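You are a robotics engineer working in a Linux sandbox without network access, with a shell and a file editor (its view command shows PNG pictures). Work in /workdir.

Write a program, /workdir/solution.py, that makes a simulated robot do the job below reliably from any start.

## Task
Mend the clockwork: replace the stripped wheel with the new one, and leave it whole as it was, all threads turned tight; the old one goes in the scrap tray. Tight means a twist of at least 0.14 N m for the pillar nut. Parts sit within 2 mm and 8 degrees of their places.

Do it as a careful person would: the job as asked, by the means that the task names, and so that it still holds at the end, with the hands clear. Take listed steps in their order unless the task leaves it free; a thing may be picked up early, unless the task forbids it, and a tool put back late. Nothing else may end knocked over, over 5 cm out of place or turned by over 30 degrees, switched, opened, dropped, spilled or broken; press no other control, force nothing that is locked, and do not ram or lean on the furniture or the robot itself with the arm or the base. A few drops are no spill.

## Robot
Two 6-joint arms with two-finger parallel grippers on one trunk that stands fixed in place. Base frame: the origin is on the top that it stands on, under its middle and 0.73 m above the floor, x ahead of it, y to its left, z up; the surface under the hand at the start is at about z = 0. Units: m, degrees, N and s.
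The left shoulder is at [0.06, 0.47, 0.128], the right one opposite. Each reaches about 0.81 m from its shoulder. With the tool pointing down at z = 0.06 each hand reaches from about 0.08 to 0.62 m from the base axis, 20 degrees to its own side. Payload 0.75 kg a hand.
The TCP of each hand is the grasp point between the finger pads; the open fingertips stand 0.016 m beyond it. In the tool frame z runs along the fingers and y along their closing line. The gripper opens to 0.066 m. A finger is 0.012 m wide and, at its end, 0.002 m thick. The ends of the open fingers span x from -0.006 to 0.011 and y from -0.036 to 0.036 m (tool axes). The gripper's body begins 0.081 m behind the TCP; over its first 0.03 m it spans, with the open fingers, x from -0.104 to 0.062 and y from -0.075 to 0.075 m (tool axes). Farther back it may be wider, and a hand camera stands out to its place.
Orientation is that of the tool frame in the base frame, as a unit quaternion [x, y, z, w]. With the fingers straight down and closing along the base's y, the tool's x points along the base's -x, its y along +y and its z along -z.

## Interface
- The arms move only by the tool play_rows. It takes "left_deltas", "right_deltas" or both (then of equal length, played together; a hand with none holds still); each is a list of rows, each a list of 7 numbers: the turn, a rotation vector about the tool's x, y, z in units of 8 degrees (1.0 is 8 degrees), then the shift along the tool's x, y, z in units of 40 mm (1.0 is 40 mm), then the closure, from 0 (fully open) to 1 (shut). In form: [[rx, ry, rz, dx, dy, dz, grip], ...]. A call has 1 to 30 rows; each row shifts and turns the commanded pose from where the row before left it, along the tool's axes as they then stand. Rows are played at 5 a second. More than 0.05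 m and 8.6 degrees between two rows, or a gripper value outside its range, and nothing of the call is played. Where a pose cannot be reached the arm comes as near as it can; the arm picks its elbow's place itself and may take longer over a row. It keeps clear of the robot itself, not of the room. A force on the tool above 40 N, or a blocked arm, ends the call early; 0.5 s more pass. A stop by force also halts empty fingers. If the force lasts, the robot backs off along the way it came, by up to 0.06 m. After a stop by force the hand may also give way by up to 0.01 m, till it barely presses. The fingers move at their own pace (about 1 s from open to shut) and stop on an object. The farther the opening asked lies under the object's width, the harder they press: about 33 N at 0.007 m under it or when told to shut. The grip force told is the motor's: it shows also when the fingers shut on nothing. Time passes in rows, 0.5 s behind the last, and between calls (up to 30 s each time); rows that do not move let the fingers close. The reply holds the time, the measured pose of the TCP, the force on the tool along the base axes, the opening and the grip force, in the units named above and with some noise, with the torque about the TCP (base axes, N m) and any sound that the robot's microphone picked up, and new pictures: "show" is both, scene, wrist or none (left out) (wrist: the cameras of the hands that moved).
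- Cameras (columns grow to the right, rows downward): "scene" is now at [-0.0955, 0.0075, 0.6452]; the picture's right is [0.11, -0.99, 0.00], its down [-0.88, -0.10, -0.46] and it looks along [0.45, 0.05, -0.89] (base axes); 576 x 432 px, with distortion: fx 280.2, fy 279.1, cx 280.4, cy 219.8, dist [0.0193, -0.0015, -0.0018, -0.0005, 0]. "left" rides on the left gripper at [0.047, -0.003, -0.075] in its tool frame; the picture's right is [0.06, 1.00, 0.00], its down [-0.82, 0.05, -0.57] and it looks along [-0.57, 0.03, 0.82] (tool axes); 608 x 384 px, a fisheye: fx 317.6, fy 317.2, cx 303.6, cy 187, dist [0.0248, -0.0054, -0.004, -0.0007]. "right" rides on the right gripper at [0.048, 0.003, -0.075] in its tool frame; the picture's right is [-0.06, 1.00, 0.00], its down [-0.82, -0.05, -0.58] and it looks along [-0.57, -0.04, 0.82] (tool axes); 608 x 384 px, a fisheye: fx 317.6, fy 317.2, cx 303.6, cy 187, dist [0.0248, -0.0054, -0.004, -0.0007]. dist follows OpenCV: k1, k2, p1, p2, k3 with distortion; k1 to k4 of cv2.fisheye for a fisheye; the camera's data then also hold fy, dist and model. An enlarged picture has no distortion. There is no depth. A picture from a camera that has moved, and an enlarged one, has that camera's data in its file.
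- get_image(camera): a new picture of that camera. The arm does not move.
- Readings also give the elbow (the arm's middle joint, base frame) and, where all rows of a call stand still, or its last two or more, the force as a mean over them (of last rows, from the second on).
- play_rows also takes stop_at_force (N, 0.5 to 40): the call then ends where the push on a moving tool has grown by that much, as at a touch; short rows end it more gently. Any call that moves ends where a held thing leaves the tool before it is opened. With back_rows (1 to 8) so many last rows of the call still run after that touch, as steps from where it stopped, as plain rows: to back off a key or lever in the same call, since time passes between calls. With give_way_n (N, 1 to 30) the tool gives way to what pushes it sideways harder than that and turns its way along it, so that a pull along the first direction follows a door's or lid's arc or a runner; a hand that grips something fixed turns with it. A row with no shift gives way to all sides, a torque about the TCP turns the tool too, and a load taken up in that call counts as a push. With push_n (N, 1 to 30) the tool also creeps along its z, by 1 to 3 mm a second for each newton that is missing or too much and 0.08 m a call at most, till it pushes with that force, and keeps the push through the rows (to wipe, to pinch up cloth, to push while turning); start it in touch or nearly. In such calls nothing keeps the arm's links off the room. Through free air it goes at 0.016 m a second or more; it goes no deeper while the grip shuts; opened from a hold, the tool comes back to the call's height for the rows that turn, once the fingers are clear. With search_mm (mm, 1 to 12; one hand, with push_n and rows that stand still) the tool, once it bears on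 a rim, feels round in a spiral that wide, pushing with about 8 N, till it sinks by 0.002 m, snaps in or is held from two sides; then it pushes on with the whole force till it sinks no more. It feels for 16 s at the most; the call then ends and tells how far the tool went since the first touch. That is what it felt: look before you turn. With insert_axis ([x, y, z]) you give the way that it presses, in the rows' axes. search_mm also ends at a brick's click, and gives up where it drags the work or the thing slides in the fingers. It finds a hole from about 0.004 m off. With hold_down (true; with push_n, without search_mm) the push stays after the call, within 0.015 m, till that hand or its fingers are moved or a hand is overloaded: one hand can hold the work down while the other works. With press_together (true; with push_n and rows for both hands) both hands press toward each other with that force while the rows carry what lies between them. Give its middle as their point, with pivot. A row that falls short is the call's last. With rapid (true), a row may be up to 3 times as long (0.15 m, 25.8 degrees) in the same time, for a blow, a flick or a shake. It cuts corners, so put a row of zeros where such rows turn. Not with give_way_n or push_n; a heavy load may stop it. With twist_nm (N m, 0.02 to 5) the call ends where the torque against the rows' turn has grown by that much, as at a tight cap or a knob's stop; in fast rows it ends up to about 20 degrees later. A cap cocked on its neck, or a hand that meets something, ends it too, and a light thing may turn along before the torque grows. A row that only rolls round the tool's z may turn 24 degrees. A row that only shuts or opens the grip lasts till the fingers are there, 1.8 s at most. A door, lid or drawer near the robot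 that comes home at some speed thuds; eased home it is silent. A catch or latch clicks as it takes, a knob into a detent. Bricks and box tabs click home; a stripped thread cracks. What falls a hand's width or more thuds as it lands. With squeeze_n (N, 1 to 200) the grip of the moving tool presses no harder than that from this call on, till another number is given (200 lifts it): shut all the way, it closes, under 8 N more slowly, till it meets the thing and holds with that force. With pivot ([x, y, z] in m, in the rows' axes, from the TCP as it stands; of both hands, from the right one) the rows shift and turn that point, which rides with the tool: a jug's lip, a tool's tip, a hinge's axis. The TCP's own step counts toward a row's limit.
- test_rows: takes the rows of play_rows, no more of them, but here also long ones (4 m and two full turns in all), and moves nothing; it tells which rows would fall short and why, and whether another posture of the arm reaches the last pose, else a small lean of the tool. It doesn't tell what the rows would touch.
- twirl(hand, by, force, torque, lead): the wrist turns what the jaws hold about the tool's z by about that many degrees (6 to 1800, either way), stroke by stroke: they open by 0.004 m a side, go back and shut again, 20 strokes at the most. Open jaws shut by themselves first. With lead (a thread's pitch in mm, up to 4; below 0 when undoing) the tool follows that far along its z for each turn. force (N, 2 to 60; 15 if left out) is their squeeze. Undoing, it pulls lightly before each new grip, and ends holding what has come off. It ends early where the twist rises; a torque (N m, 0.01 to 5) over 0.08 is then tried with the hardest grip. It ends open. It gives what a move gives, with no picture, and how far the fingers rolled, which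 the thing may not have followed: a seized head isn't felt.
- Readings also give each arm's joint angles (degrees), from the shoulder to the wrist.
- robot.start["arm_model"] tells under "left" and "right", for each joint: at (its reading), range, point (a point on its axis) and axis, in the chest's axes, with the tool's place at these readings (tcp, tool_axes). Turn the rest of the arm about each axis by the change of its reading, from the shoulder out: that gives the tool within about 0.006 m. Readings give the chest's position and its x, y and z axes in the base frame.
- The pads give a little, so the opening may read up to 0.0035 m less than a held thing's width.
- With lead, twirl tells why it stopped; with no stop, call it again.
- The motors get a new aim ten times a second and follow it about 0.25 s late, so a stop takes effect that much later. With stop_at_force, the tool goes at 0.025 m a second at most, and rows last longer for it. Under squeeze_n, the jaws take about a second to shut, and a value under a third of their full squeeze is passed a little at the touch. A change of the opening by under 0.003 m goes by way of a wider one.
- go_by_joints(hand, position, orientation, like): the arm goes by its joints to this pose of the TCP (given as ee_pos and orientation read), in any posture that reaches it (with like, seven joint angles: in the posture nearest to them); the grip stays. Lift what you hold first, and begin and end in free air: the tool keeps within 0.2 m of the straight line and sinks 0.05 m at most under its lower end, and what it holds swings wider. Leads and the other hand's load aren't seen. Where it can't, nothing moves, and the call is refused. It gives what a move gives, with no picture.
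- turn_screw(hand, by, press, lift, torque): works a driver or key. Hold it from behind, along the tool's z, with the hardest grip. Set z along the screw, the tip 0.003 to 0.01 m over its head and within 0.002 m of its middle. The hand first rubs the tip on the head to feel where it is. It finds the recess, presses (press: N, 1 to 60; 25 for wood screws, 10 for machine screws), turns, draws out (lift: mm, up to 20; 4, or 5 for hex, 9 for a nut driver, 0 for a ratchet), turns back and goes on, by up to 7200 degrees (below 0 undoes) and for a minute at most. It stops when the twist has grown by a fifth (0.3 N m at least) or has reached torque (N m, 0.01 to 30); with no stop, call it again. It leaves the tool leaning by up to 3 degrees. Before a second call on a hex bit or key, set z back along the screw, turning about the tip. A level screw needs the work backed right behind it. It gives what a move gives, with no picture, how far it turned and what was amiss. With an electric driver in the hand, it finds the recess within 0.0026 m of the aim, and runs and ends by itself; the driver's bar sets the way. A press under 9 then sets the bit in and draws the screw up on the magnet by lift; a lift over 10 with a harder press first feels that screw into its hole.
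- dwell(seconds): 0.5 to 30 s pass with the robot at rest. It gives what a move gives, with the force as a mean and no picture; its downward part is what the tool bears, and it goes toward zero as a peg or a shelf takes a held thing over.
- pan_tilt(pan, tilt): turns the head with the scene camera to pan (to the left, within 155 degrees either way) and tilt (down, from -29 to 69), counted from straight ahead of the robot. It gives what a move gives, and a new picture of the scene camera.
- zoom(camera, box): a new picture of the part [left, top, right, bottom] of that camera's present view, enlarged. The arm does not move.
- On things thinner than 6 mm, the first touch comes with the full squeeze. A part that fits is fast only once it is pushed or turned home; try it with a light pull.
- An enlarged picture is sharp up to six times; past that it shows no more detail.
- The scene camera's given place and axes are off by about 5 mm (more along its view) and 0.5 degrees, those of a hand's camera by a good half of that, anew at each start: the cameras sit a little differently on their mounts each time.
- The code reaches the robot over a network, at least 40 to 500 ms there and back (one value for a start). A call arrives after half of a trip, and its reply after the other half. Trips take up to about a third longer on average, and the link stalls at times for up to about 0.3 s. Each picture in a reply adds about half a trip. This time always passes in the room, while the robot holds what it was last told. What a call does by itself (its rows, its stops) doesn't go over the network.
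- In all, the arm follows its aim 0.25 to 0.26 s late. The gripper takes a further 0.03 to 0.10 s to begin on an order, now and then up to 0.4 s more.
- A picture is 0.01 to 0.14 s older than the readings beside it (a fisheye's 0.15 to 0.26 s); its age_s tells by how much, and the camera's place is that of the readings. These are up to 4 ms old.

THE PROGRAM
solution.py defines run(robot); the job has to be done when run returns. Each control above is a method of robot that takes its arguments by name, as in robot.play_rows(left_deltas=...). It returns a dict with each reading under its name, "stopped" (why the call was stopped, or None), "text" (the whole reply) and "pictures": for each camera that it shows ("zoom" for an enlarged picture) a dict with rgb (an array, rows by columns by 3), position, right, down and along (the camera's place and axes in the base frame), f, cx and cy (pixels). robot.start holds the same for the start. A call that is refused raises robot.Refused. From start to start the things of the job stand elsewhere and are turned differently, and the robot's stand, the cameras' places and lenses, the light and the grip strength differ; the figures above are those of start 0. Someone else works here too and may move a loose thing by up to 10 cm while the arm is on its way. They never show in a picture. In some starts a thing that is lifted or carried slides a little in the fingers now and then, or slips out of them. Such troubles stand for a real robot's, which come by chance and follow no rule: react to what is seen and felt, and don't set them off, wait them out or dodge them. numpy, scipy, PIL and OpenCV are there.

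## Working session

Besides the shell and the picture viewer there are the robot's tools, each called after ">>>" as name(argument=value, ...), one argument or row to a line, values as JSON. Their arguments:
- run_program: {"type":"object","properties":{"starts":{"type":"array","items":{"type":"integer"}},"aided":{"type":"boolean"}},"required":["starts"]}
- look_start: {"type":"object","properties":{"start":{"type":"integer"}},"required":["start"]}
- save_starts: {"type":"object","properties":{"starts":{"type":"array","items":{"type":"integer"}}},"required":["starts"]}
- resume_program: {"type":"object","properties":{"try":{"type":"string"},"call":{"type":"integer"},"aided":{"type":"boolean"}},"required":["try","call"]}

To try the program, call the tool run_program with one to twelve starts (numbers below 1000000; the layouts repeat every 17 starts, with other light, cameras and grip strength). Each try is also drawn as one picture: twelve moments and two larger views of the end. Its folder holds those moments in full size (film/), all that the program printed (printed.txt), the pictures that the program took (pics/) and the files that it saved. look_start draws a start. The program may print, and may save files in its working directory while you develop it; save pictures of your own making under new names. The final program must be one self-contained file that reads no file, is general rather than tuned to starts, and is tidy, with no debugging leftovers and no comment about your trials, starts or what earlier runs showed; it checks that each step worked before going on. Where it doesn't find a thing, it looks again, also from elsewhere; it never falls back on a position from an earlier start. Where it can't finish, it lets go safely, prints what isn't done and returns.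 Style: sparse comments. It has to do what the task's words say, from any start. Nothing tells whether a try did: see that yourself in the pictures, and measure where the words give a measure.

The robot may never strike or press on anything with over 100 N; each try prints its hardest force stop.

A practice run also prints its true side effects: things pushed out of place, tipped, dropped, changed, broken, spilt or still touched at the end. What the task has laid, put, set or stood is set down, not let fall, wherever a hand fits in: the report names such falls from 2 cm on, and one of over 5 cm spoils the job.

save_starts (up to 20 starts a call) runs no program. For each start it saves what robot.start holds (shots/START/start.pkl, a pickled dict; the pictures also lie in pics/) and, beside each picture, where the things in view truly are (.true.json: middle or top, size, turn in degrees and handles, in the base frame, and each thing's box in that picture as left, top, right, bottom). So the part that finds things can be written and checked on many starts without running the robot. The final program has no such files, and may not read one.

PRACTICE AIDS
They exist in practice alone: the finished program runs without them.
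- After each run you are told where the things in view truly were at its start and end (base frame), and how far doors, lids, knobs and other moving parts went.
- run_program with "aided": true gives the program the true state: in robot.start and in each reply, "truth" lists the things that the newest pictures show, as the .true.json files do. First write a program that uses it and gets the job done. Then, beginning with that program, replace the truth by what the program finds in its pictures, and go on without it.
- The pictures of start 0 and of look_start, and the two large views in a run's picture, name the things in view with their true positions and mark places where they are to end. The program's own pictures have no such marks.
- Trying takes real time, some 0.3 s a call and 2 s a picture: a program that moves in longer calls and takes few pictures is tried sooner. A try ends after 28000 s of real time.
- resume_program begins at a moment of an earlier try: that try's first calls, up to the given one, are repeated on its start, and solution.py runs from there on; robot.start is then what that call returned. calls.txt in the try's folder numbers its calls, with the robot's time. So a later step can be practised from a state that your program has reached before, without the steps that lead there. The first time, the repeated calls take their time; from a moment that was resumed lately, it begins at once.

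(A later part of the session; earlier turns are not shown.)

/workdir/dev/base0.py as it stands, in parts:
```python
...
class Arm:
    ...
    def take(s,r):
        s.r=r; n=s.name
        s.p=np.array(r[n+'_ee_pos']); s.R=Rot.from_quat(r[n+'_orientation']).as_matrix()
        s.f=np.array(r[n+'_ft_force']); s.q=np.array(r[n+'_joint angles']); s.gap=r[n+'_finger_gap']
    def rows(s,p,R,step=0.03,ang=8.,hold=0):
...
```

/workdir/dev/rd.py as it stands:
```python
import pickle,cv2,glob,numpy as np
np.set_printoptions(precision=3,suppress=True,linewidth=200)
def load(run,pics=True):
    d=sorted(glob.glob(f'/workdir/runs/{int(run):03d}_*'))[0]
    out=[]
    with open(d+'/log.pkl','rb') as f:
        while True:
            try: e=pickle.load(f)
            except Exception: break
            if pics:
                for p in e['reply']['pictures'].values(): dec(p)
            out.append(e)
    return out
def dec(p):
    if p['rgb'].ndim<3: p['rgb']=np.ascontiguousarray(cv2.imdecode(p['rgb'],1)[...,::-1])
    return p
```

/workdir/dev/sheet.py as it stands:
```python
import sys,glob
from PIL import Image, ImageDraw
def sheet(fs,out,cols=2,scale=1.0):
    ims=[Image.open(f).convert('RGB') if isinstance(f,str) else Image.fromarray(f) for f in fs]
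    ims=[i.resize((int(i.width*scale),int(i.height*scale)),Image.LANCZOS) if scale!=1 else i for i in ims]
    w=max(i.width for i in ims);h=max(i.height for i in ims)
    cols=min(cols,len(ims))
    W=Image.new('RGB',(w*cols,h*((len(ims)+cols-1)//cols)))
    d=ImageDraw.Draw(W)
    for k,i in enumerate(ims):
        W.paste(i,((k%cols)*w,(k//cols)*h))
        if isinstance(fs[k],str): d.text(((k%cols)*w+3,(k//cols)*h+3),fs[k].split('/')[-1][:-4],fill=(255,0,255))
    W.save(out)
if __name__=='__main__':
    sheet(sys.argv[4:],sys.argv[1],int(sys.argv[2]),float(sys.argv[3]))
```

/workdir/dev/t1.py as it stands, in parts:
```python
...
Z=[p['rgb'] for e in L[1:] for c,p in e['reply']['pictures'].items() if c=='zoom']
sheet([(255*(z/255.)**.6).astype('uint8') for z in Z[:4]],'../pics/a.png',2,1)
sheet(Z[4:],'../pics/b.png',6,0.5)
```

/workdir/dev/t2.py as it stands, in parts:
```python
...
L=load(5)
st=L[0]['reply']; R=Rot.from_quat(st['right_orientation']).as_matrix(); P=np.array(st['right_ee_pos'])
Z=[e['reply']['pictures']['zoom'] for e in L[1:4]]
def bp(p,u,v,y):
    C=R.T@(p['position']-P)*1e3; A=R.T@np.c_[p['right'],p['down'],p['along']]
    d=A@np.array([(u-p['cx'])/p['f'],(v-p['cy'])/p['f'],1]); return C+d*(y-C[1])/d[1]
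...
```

```bash
mkdir -p /workdir/src && cd /workdir/src && cat > a_core.py <<'E'
"""Mend the clockwork: swap the stripped wheel for the new one.

Lengths are in mm and angles in degrees. Poses are 4 x 4 matrices.
"""
import cv2
import numpy as np
from scipy.spatial.transform import Rotation


# ---------------------------------------------------------------- geometry

X, Y, Z = np.eye(3)


def shift(x=0.0, y=0.0, z=0.0):
    T = np.eye(4)
    T[:3, 3] = x, y, z
    return T


def turn(axis, degrees=1.0):
    T = np.eye(4)
    T[:3, :3] = Rotation.from_rotvec(np.asarray(axis, float) * degrees, degrees=True).as_matrix()
    return T


def inv(T):
    return np.linalg.inv(T)


def carry(T, points):
    return np.asarray(points, float) @ T[:3, :3].T + T[:3, 3]


def unit(v):
    return v / np.maximum(np.linalg.norm(v, axis=-1, keepdims=True), 1e-9)


def norm(v):
    return float(np.linalg.norm(v))


def wrap(degrees, period=360.0):
    return (degrees + period / 2) % period - period / 2


def heading(v):
    return float(np.degrees(np.arctan2(v[1], v[0])))


def tilt_of(T):
    return float(np.degrees(np.arccos(np.clip(T[2, 2], -1, 1))))


def swing(a, b):
    """The shortest turn that takes direction a to direction b."""
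    axis = np.cross(a, b)
    return turn(unit(axis), np.degrees(np.arctan2(norm(axis), np.dot(a, b))))


def moved(T, step):
    """T shifted by step[:3] and turned by step[3:] about its own origin, in outer axes."""
    out = turn(step[3:]) @ T
    out[:3, 3] = T[:3, 3] + step[:3]
    return out


def step_between(A, B):
    spin = Rotation.from_matrix(B[:3, :3] @ A[:3, :3].T).as_rotvec(degrees=True)
    return np.r_[B[:3, 3] - A[:3, 3], spin]


def ring(radius, count, at=(0, 0)):
    a = np.arange(count) * 2 * np.pi / count
    return np.c_[np.cos(a), np.sin(a)] * radius + at


def box(half_x, half_y, at=(0, 0)):
    return np.array([(-1, -1), (1, -1), (1, 1), (-1, 1)]) * (half_x, half_y) + at


def inside(outline, points):
    a, b = outline, np.roll(outline, -1, 0)
    x, y = points[:, :1], points[:, 1:2]
    cut = a[:, 0] + (y - a[:, 1]) * (b[:, 0] - a[:, 0]) / (b[:, 1] - a[:, 1] + 1e-12)
    return (((a[:, 1] > y) != (b[:, 1] > y)) & (x < cut)).sum(1) % 2 == 1


def lifted(points, z):
    return np.c_[points, np.full(len(points), z)]


# ---------------------------------------------------------------- shapes and their edges

# How a shape differs from what lies beside it in a picture.
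ANY, WARM, COOL, DARK, LIGHT = range(5)


def edge_rows(points, along, outward, look):
    n = len(points)
    return np.c_[points, np.broadcast_to(along, (n, 3)), np.broadcast_to(outward, (n, 3)),
                 np.broadcast_to(look, (n,))]


class Slab:
    """An outline between two heights. Counter-clockwise is a solid, clockwise a hole in one."""

    def __init__(self, outline, low, high, look=ANY, pace=1.0, hides=True, foot=True):
        self.outline = np.asarray(outline, float)
        self.low, self.high, self.look = low, high, look
        self.solid, self.foot = hides and high > low, foot and high > low
        side = np.roll(self.outline, -1, 0) - self.outline
        length = np.linalg.norm(side, axis=1)
        end = np.cumsum(length)
        way = np.arange(pace / 2, end[-1], pace) if pace else np.zeros(0)
        k = np.searchsorted(end, way)
        self.along = unit(side)[k]
        self.points = self.outline[k] + self.along * (way - end[k] + length[k])[:, None]
        self.outward = self.along[:, ::-1] * (1, -1)

    def edges(self, eye):
        wall = ((eye[:2] - self.points) * self.outward).sum(1) > 0
        wall &= self.high > self.low
        near, far = (self.high, self.low) if eye[2] > self.low else (self.low, self.high)
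        along, outward = lifted(self.along, 0), lifted(self.outward, 0)
        rim = edge_rows(lifted(self.points, near), along, outward, np.where(wall, ANY, self.look))
        foot = edge_rows(lifted(self.points, far), along, outward, self.look)
        return np.r_[rim, foot[wall & self.foot]]

    def crossing(self, points, eye):
        """Where the sight lines from the points enter and leave this shape's heights."""
        rise = eye[2] - points[:, 2] + 1e-9
        t = np.sort(np.c_[self.low - points[:, 2], self.high - points[:, 2]] / rise[:, None])
        start = 0.3 / np.linalg.norm(eye - points, axis=1)
        t0, t1 = np.maximum(t[:, 0], start), np.minimum(t[:, 1], 1)
        ray = eye[:2] - points[:, :2]
        return t1 > t0, points[:, :2] + ray * t0[:, None], points[:, :2] + ray * t1[:, None]

    def hides(self, points, eye):
        hit, a, b = self.crossing(points, eye)
        a, b = a[hit], b[hit]
        hit[hit] = inside(self.outline, (a + b) / 2) | inside(self.outline, b)
        return hit

    def corners(self):
        return lifted(self.outline, self.low), lifted(self.outline, self.high)


class Rod(Slab):
    """An upright cylinder, or a cone if the top has another radius."""

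    def __init__(self, radius, low, high, look=ANY, pace=1.0, at=(0, 0), top=None, rim=True, foot=False):
        self.at, self.radius = np.asarray(at, float), radius
        self.top = radius if top is None else top
        super().__init__(ring(self.top, 48, at), low, high, look, pace if rim else 0, foot=foot)
        self.share = np.arange(pace / 2, high - low, pace) / (high - low) if pace else np.zeros(0)

    def edges(self, eye):
        rows = [super().edges(eye)]
        to_eye = eye[:2] - self.at
        slope = (self.top - self.radius) / (self.high - self.low)
        cos = (self.radius + slope * (eye[2] - self.low)) / max(norm(to_eye), 1e-6)
        if abs(cos) < 0.9:
            for sign in (1, -1):
                a = np.radians(heading(to_eye)) + sign * np.arccos(cos)
                out = np.array([np.cos(a), np.sin(a), 0])
                low = np.r_[self.at, self.low] + out * self.radius
                span = np.r_[self.at, self.high] + out * self.top - low
                rows.append(edge_rows(low + self.share[:, None] * span, unit(span), out, self.look))
        return np.concatenate(rows)

    def hides(self, points, eye):
        hit, a, b = self.crossing(points, eye)
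        t = np.clip(((self.at - a) * (b - a)).sum(1) / (((b - a) ** 2).sum(1) + 1e-9), 0, 1)
        miss = np.linalg.norm(a + (b - a) * t[:, None] - self.at, axis=1)
        return hit & (miss < min(self.radius, self.top) - 0.02)

    def corners(self):
        return (lifted(ring(self.radius, 16, self.at), self.low),
                lifted(ring(self.top, 16, self.at), self.high))


def bore(radius, z, at=(0, 0), look=DARK, pace=0.7):
    return Slab(ring(radius, 32, at), z, z, look, pace)


def visible_edges(shapes, eye):
    """Rows of point, direction, outward side, look and shape number, for what the eye can see."""
    rows = np.concatenate([np.c_[e, np.full(len(e), k)] for k, e in enumerate(s.edges(eye) for s in shapes)])
    for shape in shapes:
        if shape.solid:
            rows = rows[~shape.hides(rows[:, :3] + 0.02 * rows[:, 6:9], eye)]
    return rows


# ---------------------------------------------------------------- fitting shapes to pictures

def tones(rgb):
    """Lightness and warmth (yellow against blue) on a log scale."""
    log = np.log(rgb + 14.0)
    return log.mean(-1), (log[..., 0] + log[..., 1]) / 2 - log[..., 2]


def edge_strength(look, light, warm):
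    """0 to 1 for steps in lightness and warmth, from inside a shape to outside."""
    either = np.sqrt(light ** 2 + warm ** 2)
    step = np.select([look == WARM, look == COOL, look == DARK, look == LIGHT],
                     [-warm, warm, light, -light], either * 0.8)
    step = np.maximum(step, 0.3 * either) ** 2
    return step / (step + 0.16 ** 2)


class Picture:
    """An enlarged picture. Poses given to its methods are in the camera's axes."""

    def __init__(self, shot):
        self.rgb = cv2.GaussianBlur(shot["rgb"].astype(np.float32), (0, 0), 0.7)
        self.f, self.centre = shot["f"], np.array([shot["cx"], shot["cy"]])
        self.size = np.array(self.rgb.shape[1::-1])
        self.read = shift(*np.array(shot["position"]) * 1000)
        self.read[:3, :3] = Rotation.from_matrix(np.c_[shot["right"], shot["down"], shot["along"]]).as_matrix()
        self.covered = np.zeros(self.rgb.shape[:2], np.uint8)

    def project(self, points):
        return points[..., :2] / np.maximum(points[..., 2:], 5.0) * self.f + self.centre

    def rays(self, pixels):
        return lifted((np.reshape(pixels, (-1, 2)) - self.centre) / self.f, 1.0)

    def on_plane(self, pixels, camera, z):
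        rays = self.rays(pixels) @ camera[:3, :3].T
        return camera[:3, 3] + rays * ((z - camera[2, 3]) / rays[:, 2:])

    def colours(self, pixels):
        pixels = pixels.astype(np.float32)
        return cv2.remap(self.rgb, pixels[..., 0], pixels[..., 1], cv2.INTER_LINEAR,
                         borderMode=cv2.BORDER_REPLICATE)

    def cover(self, points, margin=4):
        hull = cv2.convexHull(np.clip(self.project(points), -5000, 5000).round().astype(np.int32))
        cv2.fillConvexPoly(self.covered, hull, 1)
        cv2.polylines(self.covered, [hull], True, 1, 2 * margin)

    def cover_shapes(self, shapes, T):
        for shape in shapes:
            if isinstance(shape, Rod):
                self.cover(carry(T, np.concatenate(shape.corners())))
            elif shape.solid:
                for face in shape.corners():
                    face = [self.project(carry(T, face)).round().astype(np.int32)]
                    cv2.fillPoly(self.covered, face, 1)
                    cv2.polylines(self.covered, face, True, 1, 8)

    def shows(self, points):
        pixels = self.project(points)
        ok = (points[:, 2] > 20) & (pixels > 2).all(1) & (pixels < self.size - 3).all(1)
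        u, v = pixels[ok].round().astype(int).T
        ok[ok] = self.covered[v, u] == 0
        return ok

    def outline(self, shapes, T):
        """The visible edge rows, their pixels and their outward normals in the picture."""
        rows = visible_edges(shapes, inv(T)[:3, 3])
        rows = rows[self.shows(carry(T, rows[:, :3]))]
        pixels = self.project(carry(T, rows[:, :3]))
        along = self.project(carry(T, rows[:, :3] + 0.05 * rows[:, 3:6])) - pixels
        out = self.project(carry(T, rows[:, :3] + 0.05 * rows[:, 6:9])) - pixels
        normal = unit(along)[:, ::-1] * (1, -1)
        return rows, pixels, normal * np.where((normal * out).sum(1) < 0, -1, 1)[:, None]

    def steps_near(self, pixels, normal, look, reach):
        """Offsets along the normals of the colour steps within reach, and their strengths."""
        way = np.arange(-reach - 3, reach + 4.0)
        line = pixels[:, None] + way[None, :, None] * normal[:, None]
        side = (normal[:, ::-1] * (1, -1))[:, None]
        rgb = sum(self.colours(line + k * side) for k in (-1.3, 0, 1.3)) / 3
        slope = np.linalg.norm(rgb[:, 3:-1] - rgb[:, 1:-3], axis=2)
        a, b, c = slope[:, :-2], slope[:, 1:-1], slope[:, 2:]
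        offset = way[3:-3] + np.clip((c - a) / (2 * (2 * b - a - c) + 1e-6), -0.5, 0.5)
        light, warm = (t[:, 5:-1] - t[:, 1:-5] for t in tones(rgb))
        strength = edge_strength(look[:, None], light, warm) * ((b >= a) & (b > c) & (b > 3.0))
        best = np.argsort(-strength, axis=1)[:, :5]
        return np.take_along_axis(offset, best, 1), np.take_along_axis(strength, best, 1)

    def search(self, shapes, poses, reach, keep=3, blur=2.0):
        """The best few of the poses, each slid across the picture by up to reach pixels."""
        light, warm = (cv2.GaussianBlur(t, (0, 0), blur) for t in tones(self.rgb))
        slopes = np.dstack([*np.gradient(light)[::-1], *np.gradient(warm)[::-1]]) * 2 * blur
        slopes[self.covered > 0] = 0
        pad = int(reach) + 2
        slopes = np.pad(slopes, ((pad, pad), (pad, pad), (0, 0)))
        pace = max(2, int(1.5 * blur))
        way = np.arange(-(int(reach) // pace), int(reach) // pace + 1) * pace
        du, dv = (g.ravel() for g in np.meshgrid(way, way))
        found = []
        for T in poses:
            rows, pixels, normal = self.outline(shapes, T)
            if len(rows) < 10:
                continue
            pick = np.linspace(0, len(rows) - 1, min(len(rows), 220)).astype(int)
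            u, v = (pixels[pick].round().astype(int) + pad).T
            g = slopes[v[:, None] + dv, u[:, None] + du]
            nx, ny = normal[pick, :1].astype(np.float32), normal[pick, 1:].astype(np.float32)
            light, warm = g[..., 0] * nx + g[..., 1] * ny, g[..., 2] * nx + g[..., 3] * ny
            square_on = (light ** 2 + warm ** 2) / ((g ** 2).sum(2) + 1e-6)
            score = (edge_strength(rows[pick, 9:10], light, warm) * square_on ** 3).mean(0)
            for _ in range(keep):
                k = int(score.argmax())
                middle = pixels.mean(0)
                a, b = self.rays([middle, middle + (du[k], dv[k])])
                depth = carry(T, rows[:, :3])[:, 2].mean()
                found.append((score[k], shift(*(b - a) * depth) @ T))
                score[np.hypot(du - du[k], dv - dv[k]) < 3 * pace] = 0
        return [T for _, T in sorted(found, key=lambda f: -f[0])[:keep]]

    def fit(self, shapes, T, spread, reach=8, expected=None, axes=None):
        """Refine pose T. spread is how far it may lie from the expected pose, along and about axes."""
        expected = T if expected is None else expected
        axes = expected[:3, :3] if axes is None else axes
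        spread = np.repeat(spread, 6 // len(spread))
        belief = np.kron(np.eye(2), axes.T) / spread[:, None]
        belief = belief.T @ belief
        fit = Fit(T)
        while True:
            rows, pixels, normal = self.outline(shapes, T)
            if len(rows) < 10:
                return fit
            offset, strength = self.steps_near(pixels, normal, rows[:, 9], int(np.ceil(reach)) + 1)
            width = max(reach / 2, 0.8)
            for _ in range(5):
                points = carry(T, rows[:, :3])
                miss = offset - ((self.project(points) - pixels) * normal).sum(1)[:, None]
                match = strength * np.exp(-0.5 * (miss / width) ** 2)
                share = match ** 2 / ((match ** 2).sum(1, keepdims=True) + 0.03)
                pull = np.c_[normal, -(normal * points[:, :2]).sum(1) / points[:, 2]] * self.f / points[:, 2:]
                J = np.c_[pull, np.radians(np.cross(points - T[:3, 3], pull))] / (2 * width)
                H = J.T @ (J * share.sum(1)[:, None]) + belief
                push = J.T @ (share * miss).sum(1) / (2 * width) + belief @ step_between(T, expected)
                T = moved(T, np.linalg.solve(H, push))
            if width <= 0.8:
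                match = (strength * np.exp(-0.5 * (miss / 1.2) ** 2)).max(1)
                return Fit(T, match, rows[:, 10].astype(int), inv(H))
            reach /= 2

    def find(self, shapes, poses, spread, reach, keep=3, blur=2.0):
        starts = self.search(shapes, poses, reach, keep, blur)
        fits = [self.fit(shapes, T, spread, 4 * blur) for T in starts]
        return max(fits, key=lambda f: f.score, default=Fit(poses[0]))


class Fit:
    def __init__(self, pose, match=(), shape=(), covariance=None):
        self.pose, self.match, self.shape = pose, np.asarray(match), np.asarray(shape)
        self.covariance = np.eye(6) * 1e4 if covariance is None else covariance
        self.score = float(self.match.sum() / (len(self.match) + 15))

    def score_of(self, numbers):
        match = self.match[np.isin(self.shape, numbers)]
        return float(match.sum() / (len(match) + 3))
E
cd ../dev; cat > vis.py <<'E'
import sys; sys.path.insert(0,'/workdir/src')
from rd import *
from a_core import *
from sheet import sheet
def undist(p,f=330,size=(700,520)):
    K=np.array([[p['f'],0,p['cx']],[0,p['fy'],p['cy']],[0,0,1]]); N=np.array([[f,0,size[0]/2],[0,f,size[1]/2],[0,0,1]])
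    m1,m2=cv2.fisheye.initUndistortRectifyMap(K,np.array(p['dist']),np.eye(3),N,size,cv2.CV_32FC1)
    return {**p,'rgb':cv2.remap(p['rgb'],m1,m2,cv2.INTER_CUBIC),'f':f,'cx':size[0]/2,'cy':size[1]/2}
def toolpose(r,h):
    T=shift(*np.array(r[h+'_ee_pos'])*1e3); T[:3,:3]=Rotation.from_quat(r[h+'_orientation']).as_matrix(); return T
def draw(pic,items,scale=1,gamma=.7,im=None):
    if im is None:
        im=(255*(pic.rgb/255)**gamma).clip(0,255).astype('uint8')
        im=cv2.resize(im,None,fx=scale,fy=scale,interpolation=cv2.INTER_CUBIC)
    for it in items:
        shapes,T=it[:2]
        rows,px,n=pic.outline(shapes,T)
        if not len(rows): continue
        o,s=pic.steps_near(px,n,rows[:,9],3); m=(s*np.exp(-.5*(o/1.2)**2)).max(1)
        for (u,v),k in zip((px+.5)*scale-.5,m):
            cv2.circle(im,(int(u*16),int(v*16)),12,(it[2] if len(it)>2 else (0,255,0)) if k>.25 else (255,0,0),-1,cv2.LINE_AA,4)
    return im
def ortho(pic,T,z,xr,yr,s=8,grid=10,gamma=.7):
    # picture up = +x, right = -y
    xs=xr[1]-np.arange(int((xr[1]-xr[0])*s))/s; ys=yr[1]-np.arange(int((yr[1]-yr[0])*s))/s
    Yg,Xg=np.meshgrid(ys,xs); P=np.dstack([Xg,Yg,np.full_like(Xg,z)])
    im=(255*(pic.colours(pic.project(carry(T,P)))/255).clip(0,1)**gamma).astype('uint8')
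    if grid:
        for x in np.arange(np.ceil(xr[0]/grid)*grid,xr[1],grid):
            cv2.putText(im,'%g'%x,(0,int((xr[1]-x)*s)+4),0,.4,(0,255,255),1)
            for y in np.arange(np.ceil(yr[0]/grid)*grid,yr[1],grid):
                cv2.drawMarker(im,(int(round((yr[1]-y)*s)),int(round((xr[1]-x)*s))),(0,255,255),0,5)
        for y in np.arange(np.ceil(yr[0]/grid)*grid,yr[1],grid): cv2.putText(im,'%g'%y,(int((yr[1]-y)*s)-10,10),0,.4,(0,255,255),1)
    return im
E
cat > t3.py <<'E'
from vis import *
from scipy.optimize import least_squares
# finger outline from all start pictures: joint fit of finger shape and per-picture camera mounts
data=[]
for s in range(17):
    st=pickle.load(open(f'../shots/{s}/start.pkl','rb'))
    for h in ('right','left'):
        pic=Picture(undist(st['pictures'][h],400,(800,600))); M=inv(toolpose(st,h))@pic.read
        data.append([s,h,pic,M,inv(M),st[h+'_finger_gap']*1e3])
class Lines:
    solid=False
    def __init__(s,L):
        s.rows=np.concatenate([edge_rows(np.array(a)+np.linspace(.1,.9,n)[:,None]*(np.array(b)-a),unit(np.array(b,float)-a),o,DARK) for a,b,o,n in L])
    def edges(s,eye): return s.rows
def fingers(v,gap=66):
    xa,xb,sl,oy,os_,za=v; L=[]
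    for g in (1,-1):
        y=g*gap/2
        L+=[((xa,y,16+za),(xb,y,16),(0,0,1),14),((xb,y,16),(xb-sl*66,y,-50),(-1,0,0),40),((xa,y+g*oy,16),(xa+.24*35,y+g*(oy+os_*35),-19),(1,g,0),25)]
    return [Lines(L)]
v=np.array([7,-3,.17,1.4,.5,0])
for it in range(3):
    obs=[]
    for d in data:
        s,h,pic,M,T,gap=d
        if it==0:
            f=pic.find(fingers(v),[shift(0,0,k)@T for k in (-6,-3,0,3,6)],(5,.3),24)
        else: f=pic.fit(fingers(v),T,(5,.3),8,expected=inv(M))
        d[4]=f.pose
        rows=fingers(v)[0].rows; ok=pic.shows(carry(f.pose,rows[:,:3]))
        r,px,n=pic.outline(fingers(v),f.pose); o,st=pic.steps_near(px,n,r[:,9],[14,6,3][it])
        obs.append((ok,px+o[:,:1]*n,n,st[:,0]>.4))
        if it==2 and s<6: print(s,h,'%.2f'%f.score,step_between(M,inv(f.pose)))
    def res(x):
        out=[];rows=fingers(x[:6])[0].rows
        for k,(d,(ok,q,n,w)) in enumerate(zip(data,obs)):
            e=x[6+6*k:12+6*k]; T=inv(moved(d[3],e))
            out+= [((d[2].project(carry(T,rows[ok,:3]))-q)*n).sum(1)*w/.4, e/[3,3,3,.3,.3,.3]]
        return np.concatenate(out)
    x=np.r_[v,np.concatenate([step_between(d[3],inv(d[4])) for d in data])]
    r=least_squares(res,x,loss='soft_l1',max_nfev=12); v=r.x[:6]; E=r.x[6:].reshape(-1,6)
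    for d,e in zip(data,E): d[4]=inv(moved(d[3],e))
    print(v,np.median(abs(r.fun))*.4,'\n',E[0::2].mean(0),E[1::2].mean(0),E.std(0))
sheet([draw(d[2],[(fingers(v),d[4])]) for d in data[:2]],'../pics/a.png',2,.8)
for h in ('right','left'): print(h,np.mean([d[3] for d in data if d[1]==h],0))
E
time python3 t3.py
```

```text
[ 7.14  -2.97   0.171  1.322  0.202  0.167] 0.15989205962514275 
 [-2.473 -0.3   -0.684 -0.375  0.196 -0.102] [-1.065  0.96  -0.356  0.077  0.307  0.032] [2.211 1.641 3.22  0.352 0.279 0.155]
[ 7.085 -3.037  0.17   0.884  0.269 -0.289] 0.11946945162328199 
 [-2.553 -0.415 -0.961 -0.437  0.175 -0.134] [-1.123  0.904 -0.414  0.09   0.288 -0.031] [2.118 1.497 3.536 0.392 0.349 0.2  ]
0 right 0.82 [-1.014 -1.738 -2.629 -0.067  0.217 -0.418]
0 left 0.84 [ 0.086  0.566 -3.465  0.435  0.392 -0.176]
1 right 0.83 [-0.723  0.091 -1.335 -0.184  0.26  -0.372]
1 left 0.84 [-1.668  0.2   -0.804 -0.144  0.214 -0.005]
2 right 0.86 [-2.112 -0.106 -2.96  -0.235  0.347 -0.02 ]
2 left 0.83 [-1.658  1.342  4.265 -0.268  0.061  0.112]
3 right 0.86 [-0.401 -2.389 -4.019 -0.013  0.421  0.035]
3 left 0.85 [ 0.093 -0.699 -1.473  0.475  0.131  0.331]
4 right 0.86 [-7.381  0.006 -0.557 -0.573 -0.533 -0.08 ]
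4 left 0.86 [-0.053  0.607 -5.547  0.398  0.322 -0.098]
5 right 0.85 [-3.374 -1.229 -2.115 -0.299  0.036 -0.133]
5 left 0.79 [ 4.87  -0.677 -6.013  0.325  0.874  0.164]
[ 8.977 -1.335  0.169  0.301  0.282 -0.184] 0.10511662894148213 
 [-0.698 -0.447 -0.835 -0.453  0.088 -0.145] [ 0.709  0.902 -0.301  0.097  0.217 -0.038] [2.085 1.477 3.547 0.404 0.379 0.214]
right [[ -0.06   -0.816  -0.574  47.843]
 [  0.998  -0.049  -0.034   2.916]
 [  0.     -0.575   0.818 -74.384]
 [  0.      0.      0.      1.   ]]
left [[  0.06   -0.817  -0.574  47.213]
 [  0.998   0.05    0.034  -2.843]
 [  0.001  -0.575   0.818 -75.599]
 [  0.      0.      0.      1.   ]]
real	0m14.418s
user	0m18.387s
sys	0m0.655s
```

View /workdir/pics/a.png

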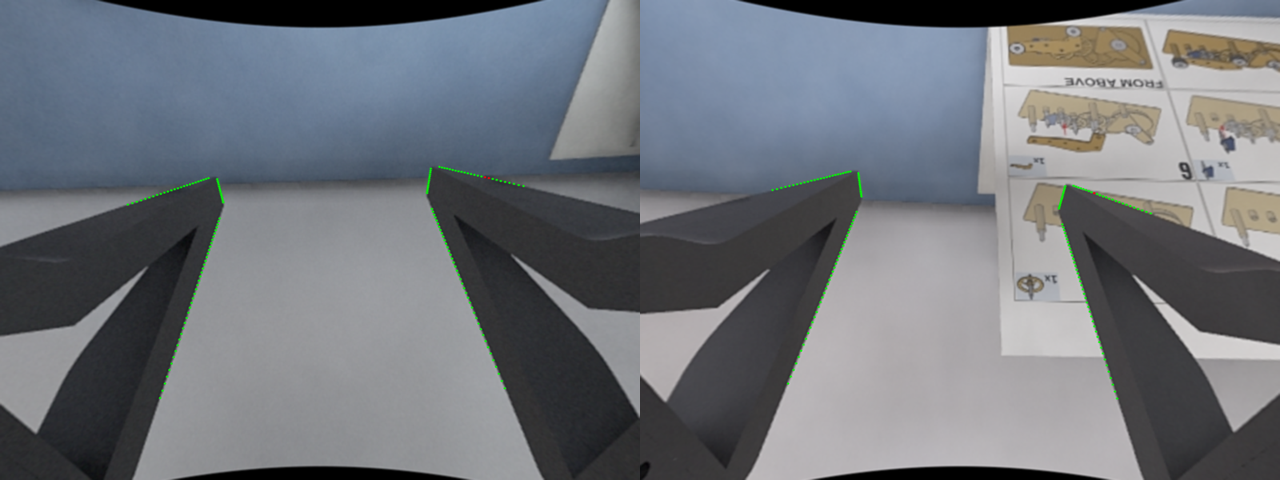

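```bash
cd /workdir/dev; cat > t4.py <<'E'
from vis import *
import time
L=load(5)
M=[Slab(box(35,87),16,19,WARM,2.5),Rod(9.6,58,67,COOL,1.5,(-26,-2)),Rod(9.6,58,67,COOL,1.5,(8,-76))]+[bore(1.7,58,a,ANY) for a in [(0,0),(9,-21),(1,-39),(2,-58)]]
def coverfingers(pic,Tt,gap):
    for g in (1,-1):
        y=gap/2
        pic.cover(carry(Tt,np.array([(9,y,16),(-1.3,y,16),(9,y+1.5,16),(-12.5,y,-50),(19,y+13,-25),(0,y+30,-50),(19,y+30,-40)])*(1,g,1)))
out=[];ims=[]
Mt=moved(inv(toolpose(L[0]['reply'],'right'))@Picture(L[1]['reply']['pictures']['zoom']).read,np.array([.8,-1.7,-2.6,0,.2,-.4]))
for e in L:
    if e['note']=='frame':
        pic=Picture(e['reply']['pictures']['zoom']); coverfingers(pic,inv(Mt),66)
        T0=inv(pic.read)@shift(171,-35,0); t=time.time()
        f=pic.find(M,[T0@shift(0,0,dz)@turn(Z,a) for a in (-4,-2,0,2,4) for dz in (-8,0,8)],(10,4),70,keep=5,blur=3)
        f=pic.fit(M,f.pose,(10,4),6)
        print('%.2f'%f.score,step_between(pic.read,shift(171,-35,0)@inv(f.pose)),time.time()-t)
        out.append((pic,f.pose)); ims.append(draw(pic,[(M,f.pose)])[:420])
pickle.dump(out,open('v5.pkl','wb'))
sheet(ims,'../pics/a.png',4,.7)
E
python3 t4.py
```

```text
0.50 [ 3.8    2.737  0.522  1.631 -0.028  2.004] 0.29663777351379395
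0.48 [2.604 3.899 1.112 1.406 0.072 2.26 ] 0.2825300693511963
0.49 [8.09  5.928 1.933 1.159 1.352 1.748] 0.28858137130737305
0.52 [3.101 6.351 3.327 1.146 0.396 1.59 ] 0.29544830322265625
0.48 [-12.71   10.887  -2.995  -1.295  -4.099   2.457] 0.2688720226287842
0.45 [ 4.022  6.304 -5.042  0.487  1.695  1.457] 0.2902061939239502
0.48 [-10.896   2.073  -2.487   1.197  -5.718   1.823] 0.28357601165771484
0.51 [  4.139  12.009 -11.705  -2.846  -1.283   0.986] 0.28223371505737305
0.42 [-7.095  6.075 -2.57  -0.534 -4.101  1.811] 0.2886321544647217
0.49 [ 2.666  4.697  2.752  0.332 -0.363  2.279] 0.27141237258911133
```

View /workdir/pics/a.png

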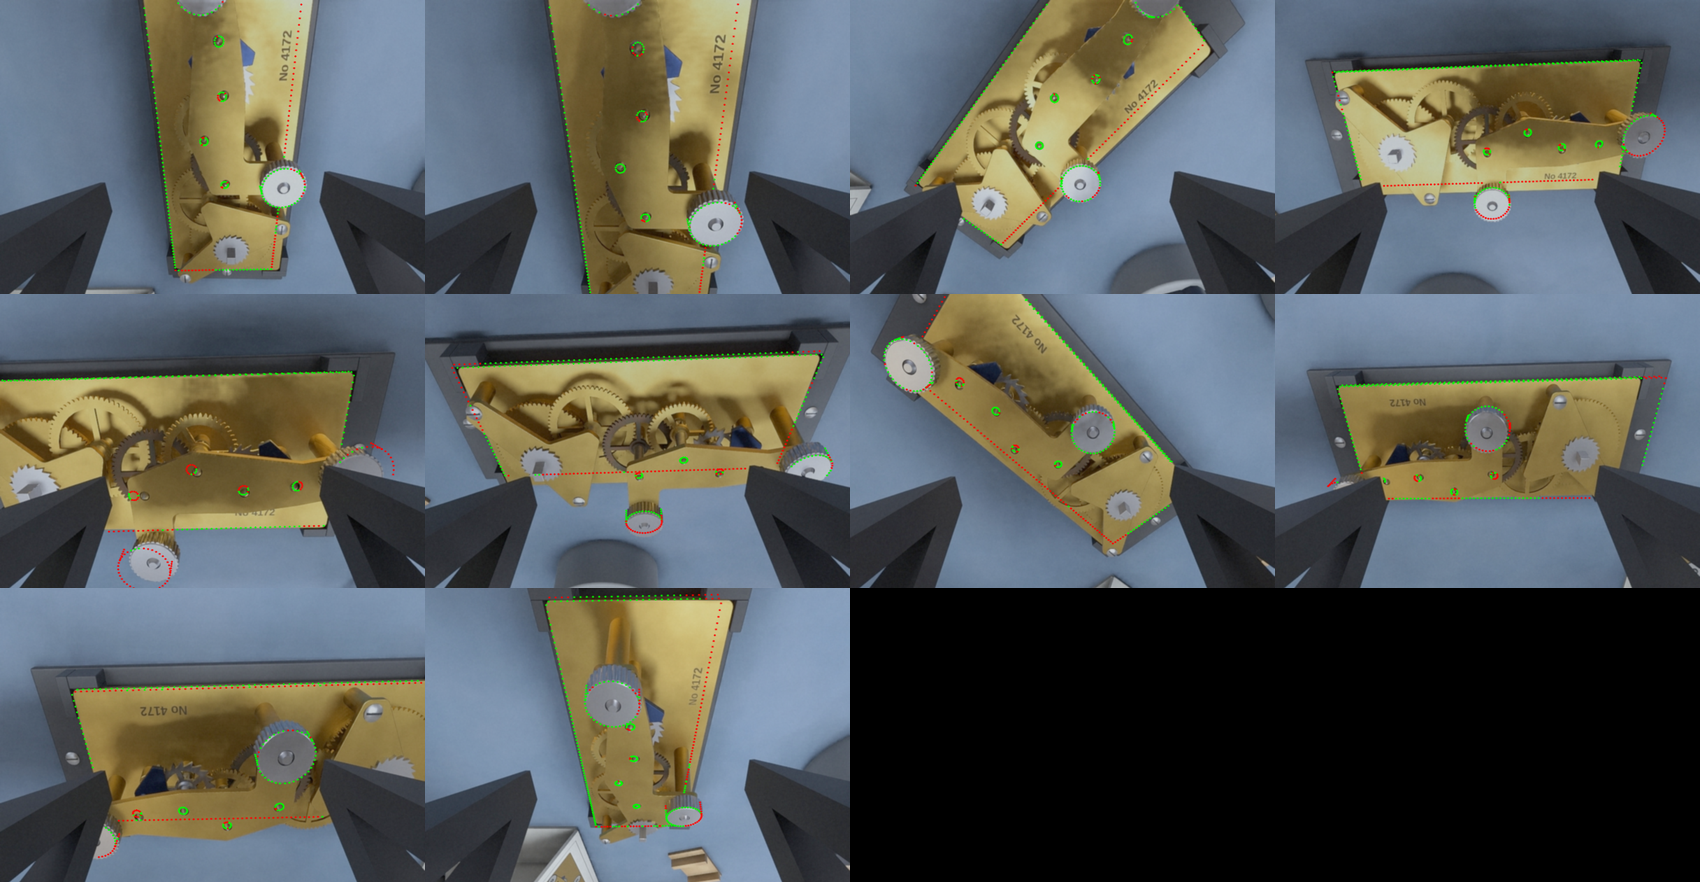

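```bash
cd /workdir/dev; sed -i 's/box(35,87)/box(38,87)/; s/Rod(9.6/Rod(9.8/g' t4.py; cat >> t4.py <<'E'
A=[ortho(*out[3],z,(-50,50),(-108,108),6) for z in (4,19,58)]+[ortho(*out[7],z,(-50,50),(-108,108),6) for z in (4,19,58)]
sheet([A[0],A[1],A[2]],'../pics/a.png',1,1)
E
python3 t4.py
```

```text
0.67 [-2.836  4.293  3.558  0.934 -2.733  1.895] 0.3081679344177246
0.62 [-2.777  5.154  4.099  0.553 -2.656  2.177] 0.29273366928100586
0.68 [-3.006  5.895  5.444  1.085 -2.625  1.793] 0.2980005741119385
0.67 [-4.796  6.806  6.638  1.037 -2.597  1.617] 0.3011033535003662
0.63 [-4.049  6.446  6.801  1.445 -2.337  2.132] 0.3025021553039551
0.55 [-3.819  6.005  4.469  0.61  -2.765  1.394] 0.31665515899658203
0.70 [-2.752  2.033  2.891  1.048 -2.349  1.829] 0.31200575828552246
0.69 [-5.623  2.384  2.739  0.99  -2.394  1.699] 0.3032686710357666
0.50 [-2.215  4.104  1.625  0.233 -1.076  2.053] 0.2877790927886963
0.64 [-1.885  3.189  2.77   0.71  -2.856  2.099] 0.2846188545227051
```

View /workdir/pics/a.png

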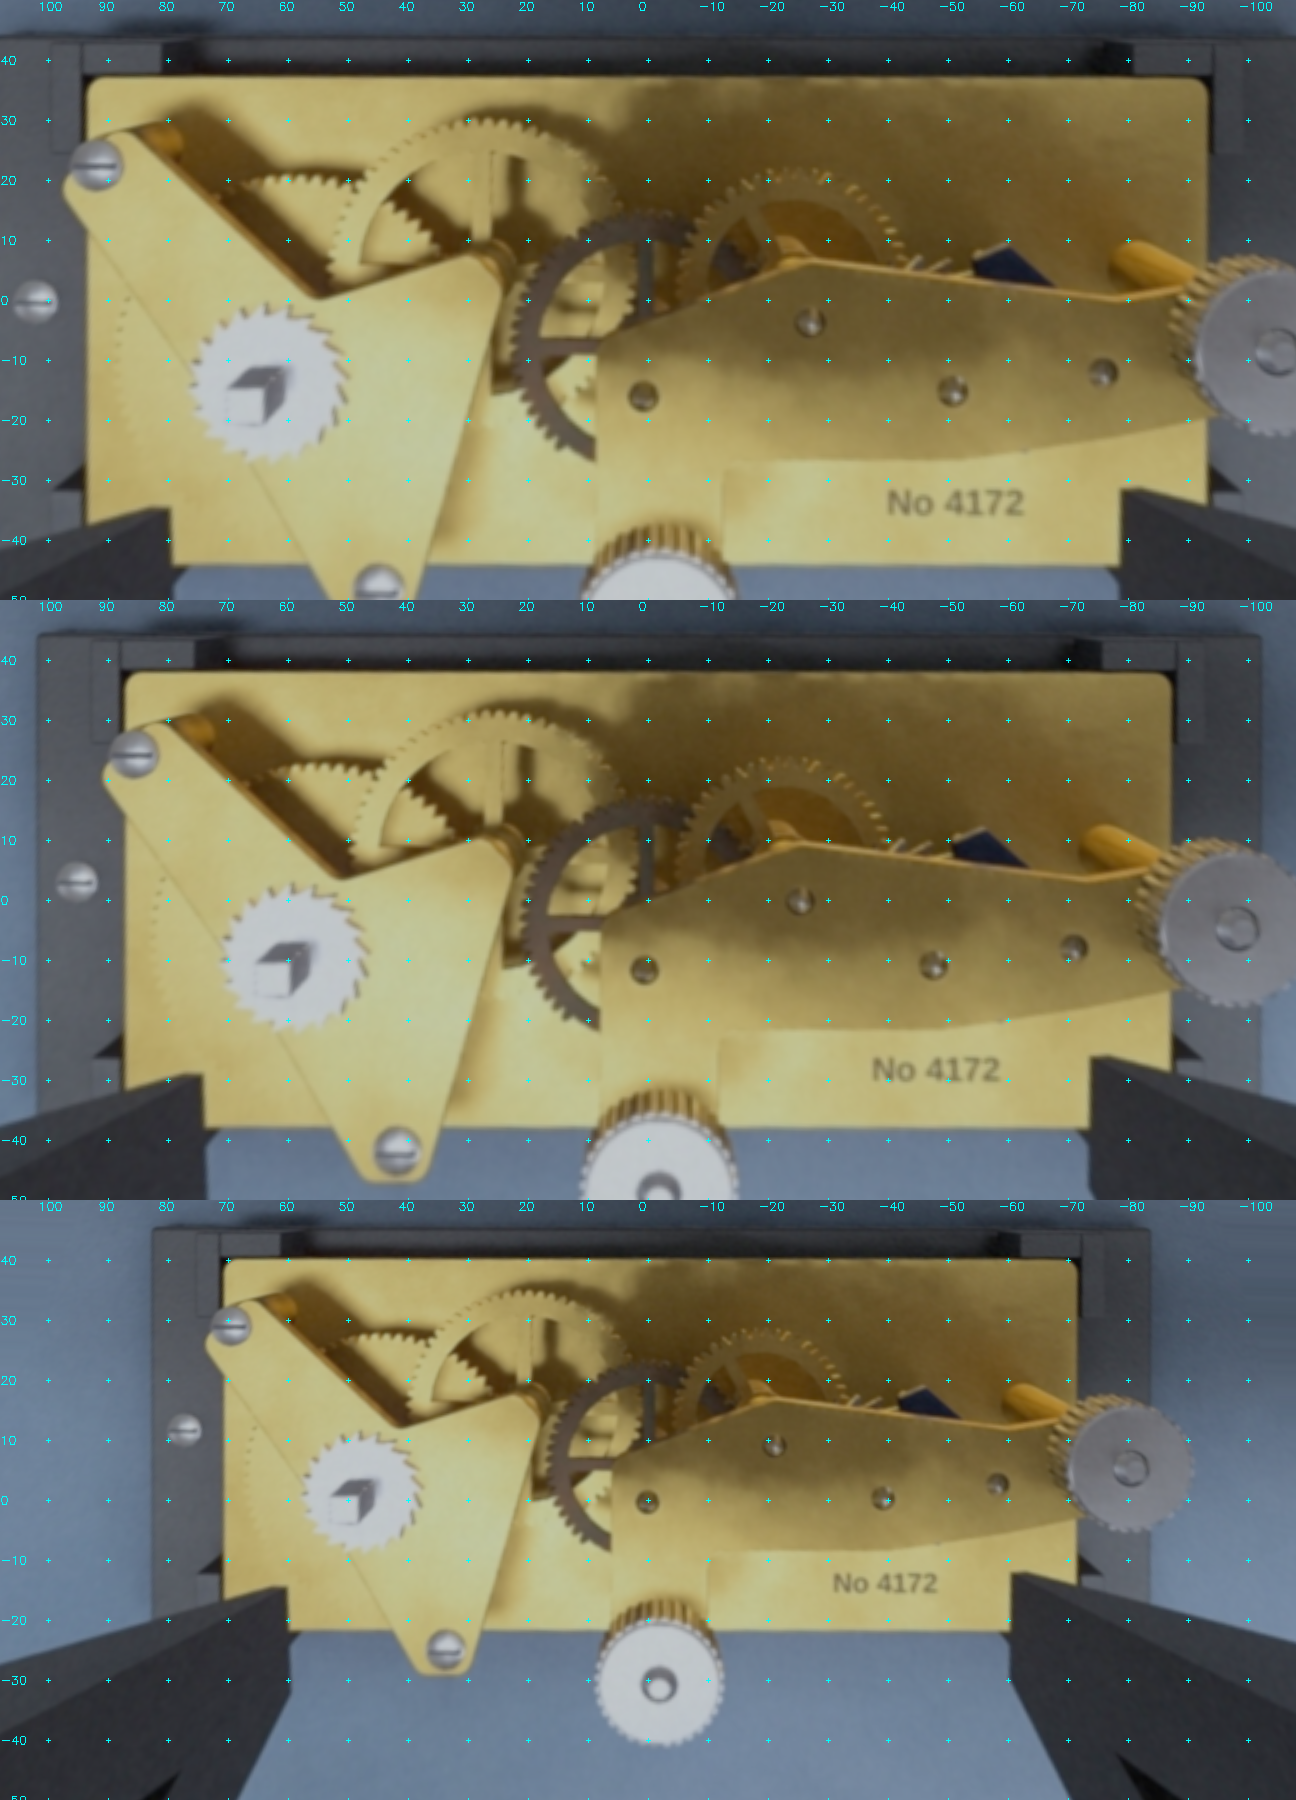

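```bash
cd /workdir/dev; cat > t5.py <<'E'
from vis import *
out=pickle.load(open('v5.pkl','rb'))
for k in (3,7): print(inv(out[k][1])[:3,3])
sheet([ortho(*out[k],45,(-42,42),(8,92),6) for k in (3,7)]+[ortho(*out[k],58,(-38,22),(-88,12),5) for k in (6,2)],'../pics/a.png',2,1)
E
python3 t5.py
```

```text
[ 49.904  -1.994 230.538]
[-82.423  -2.316 222.139]
```

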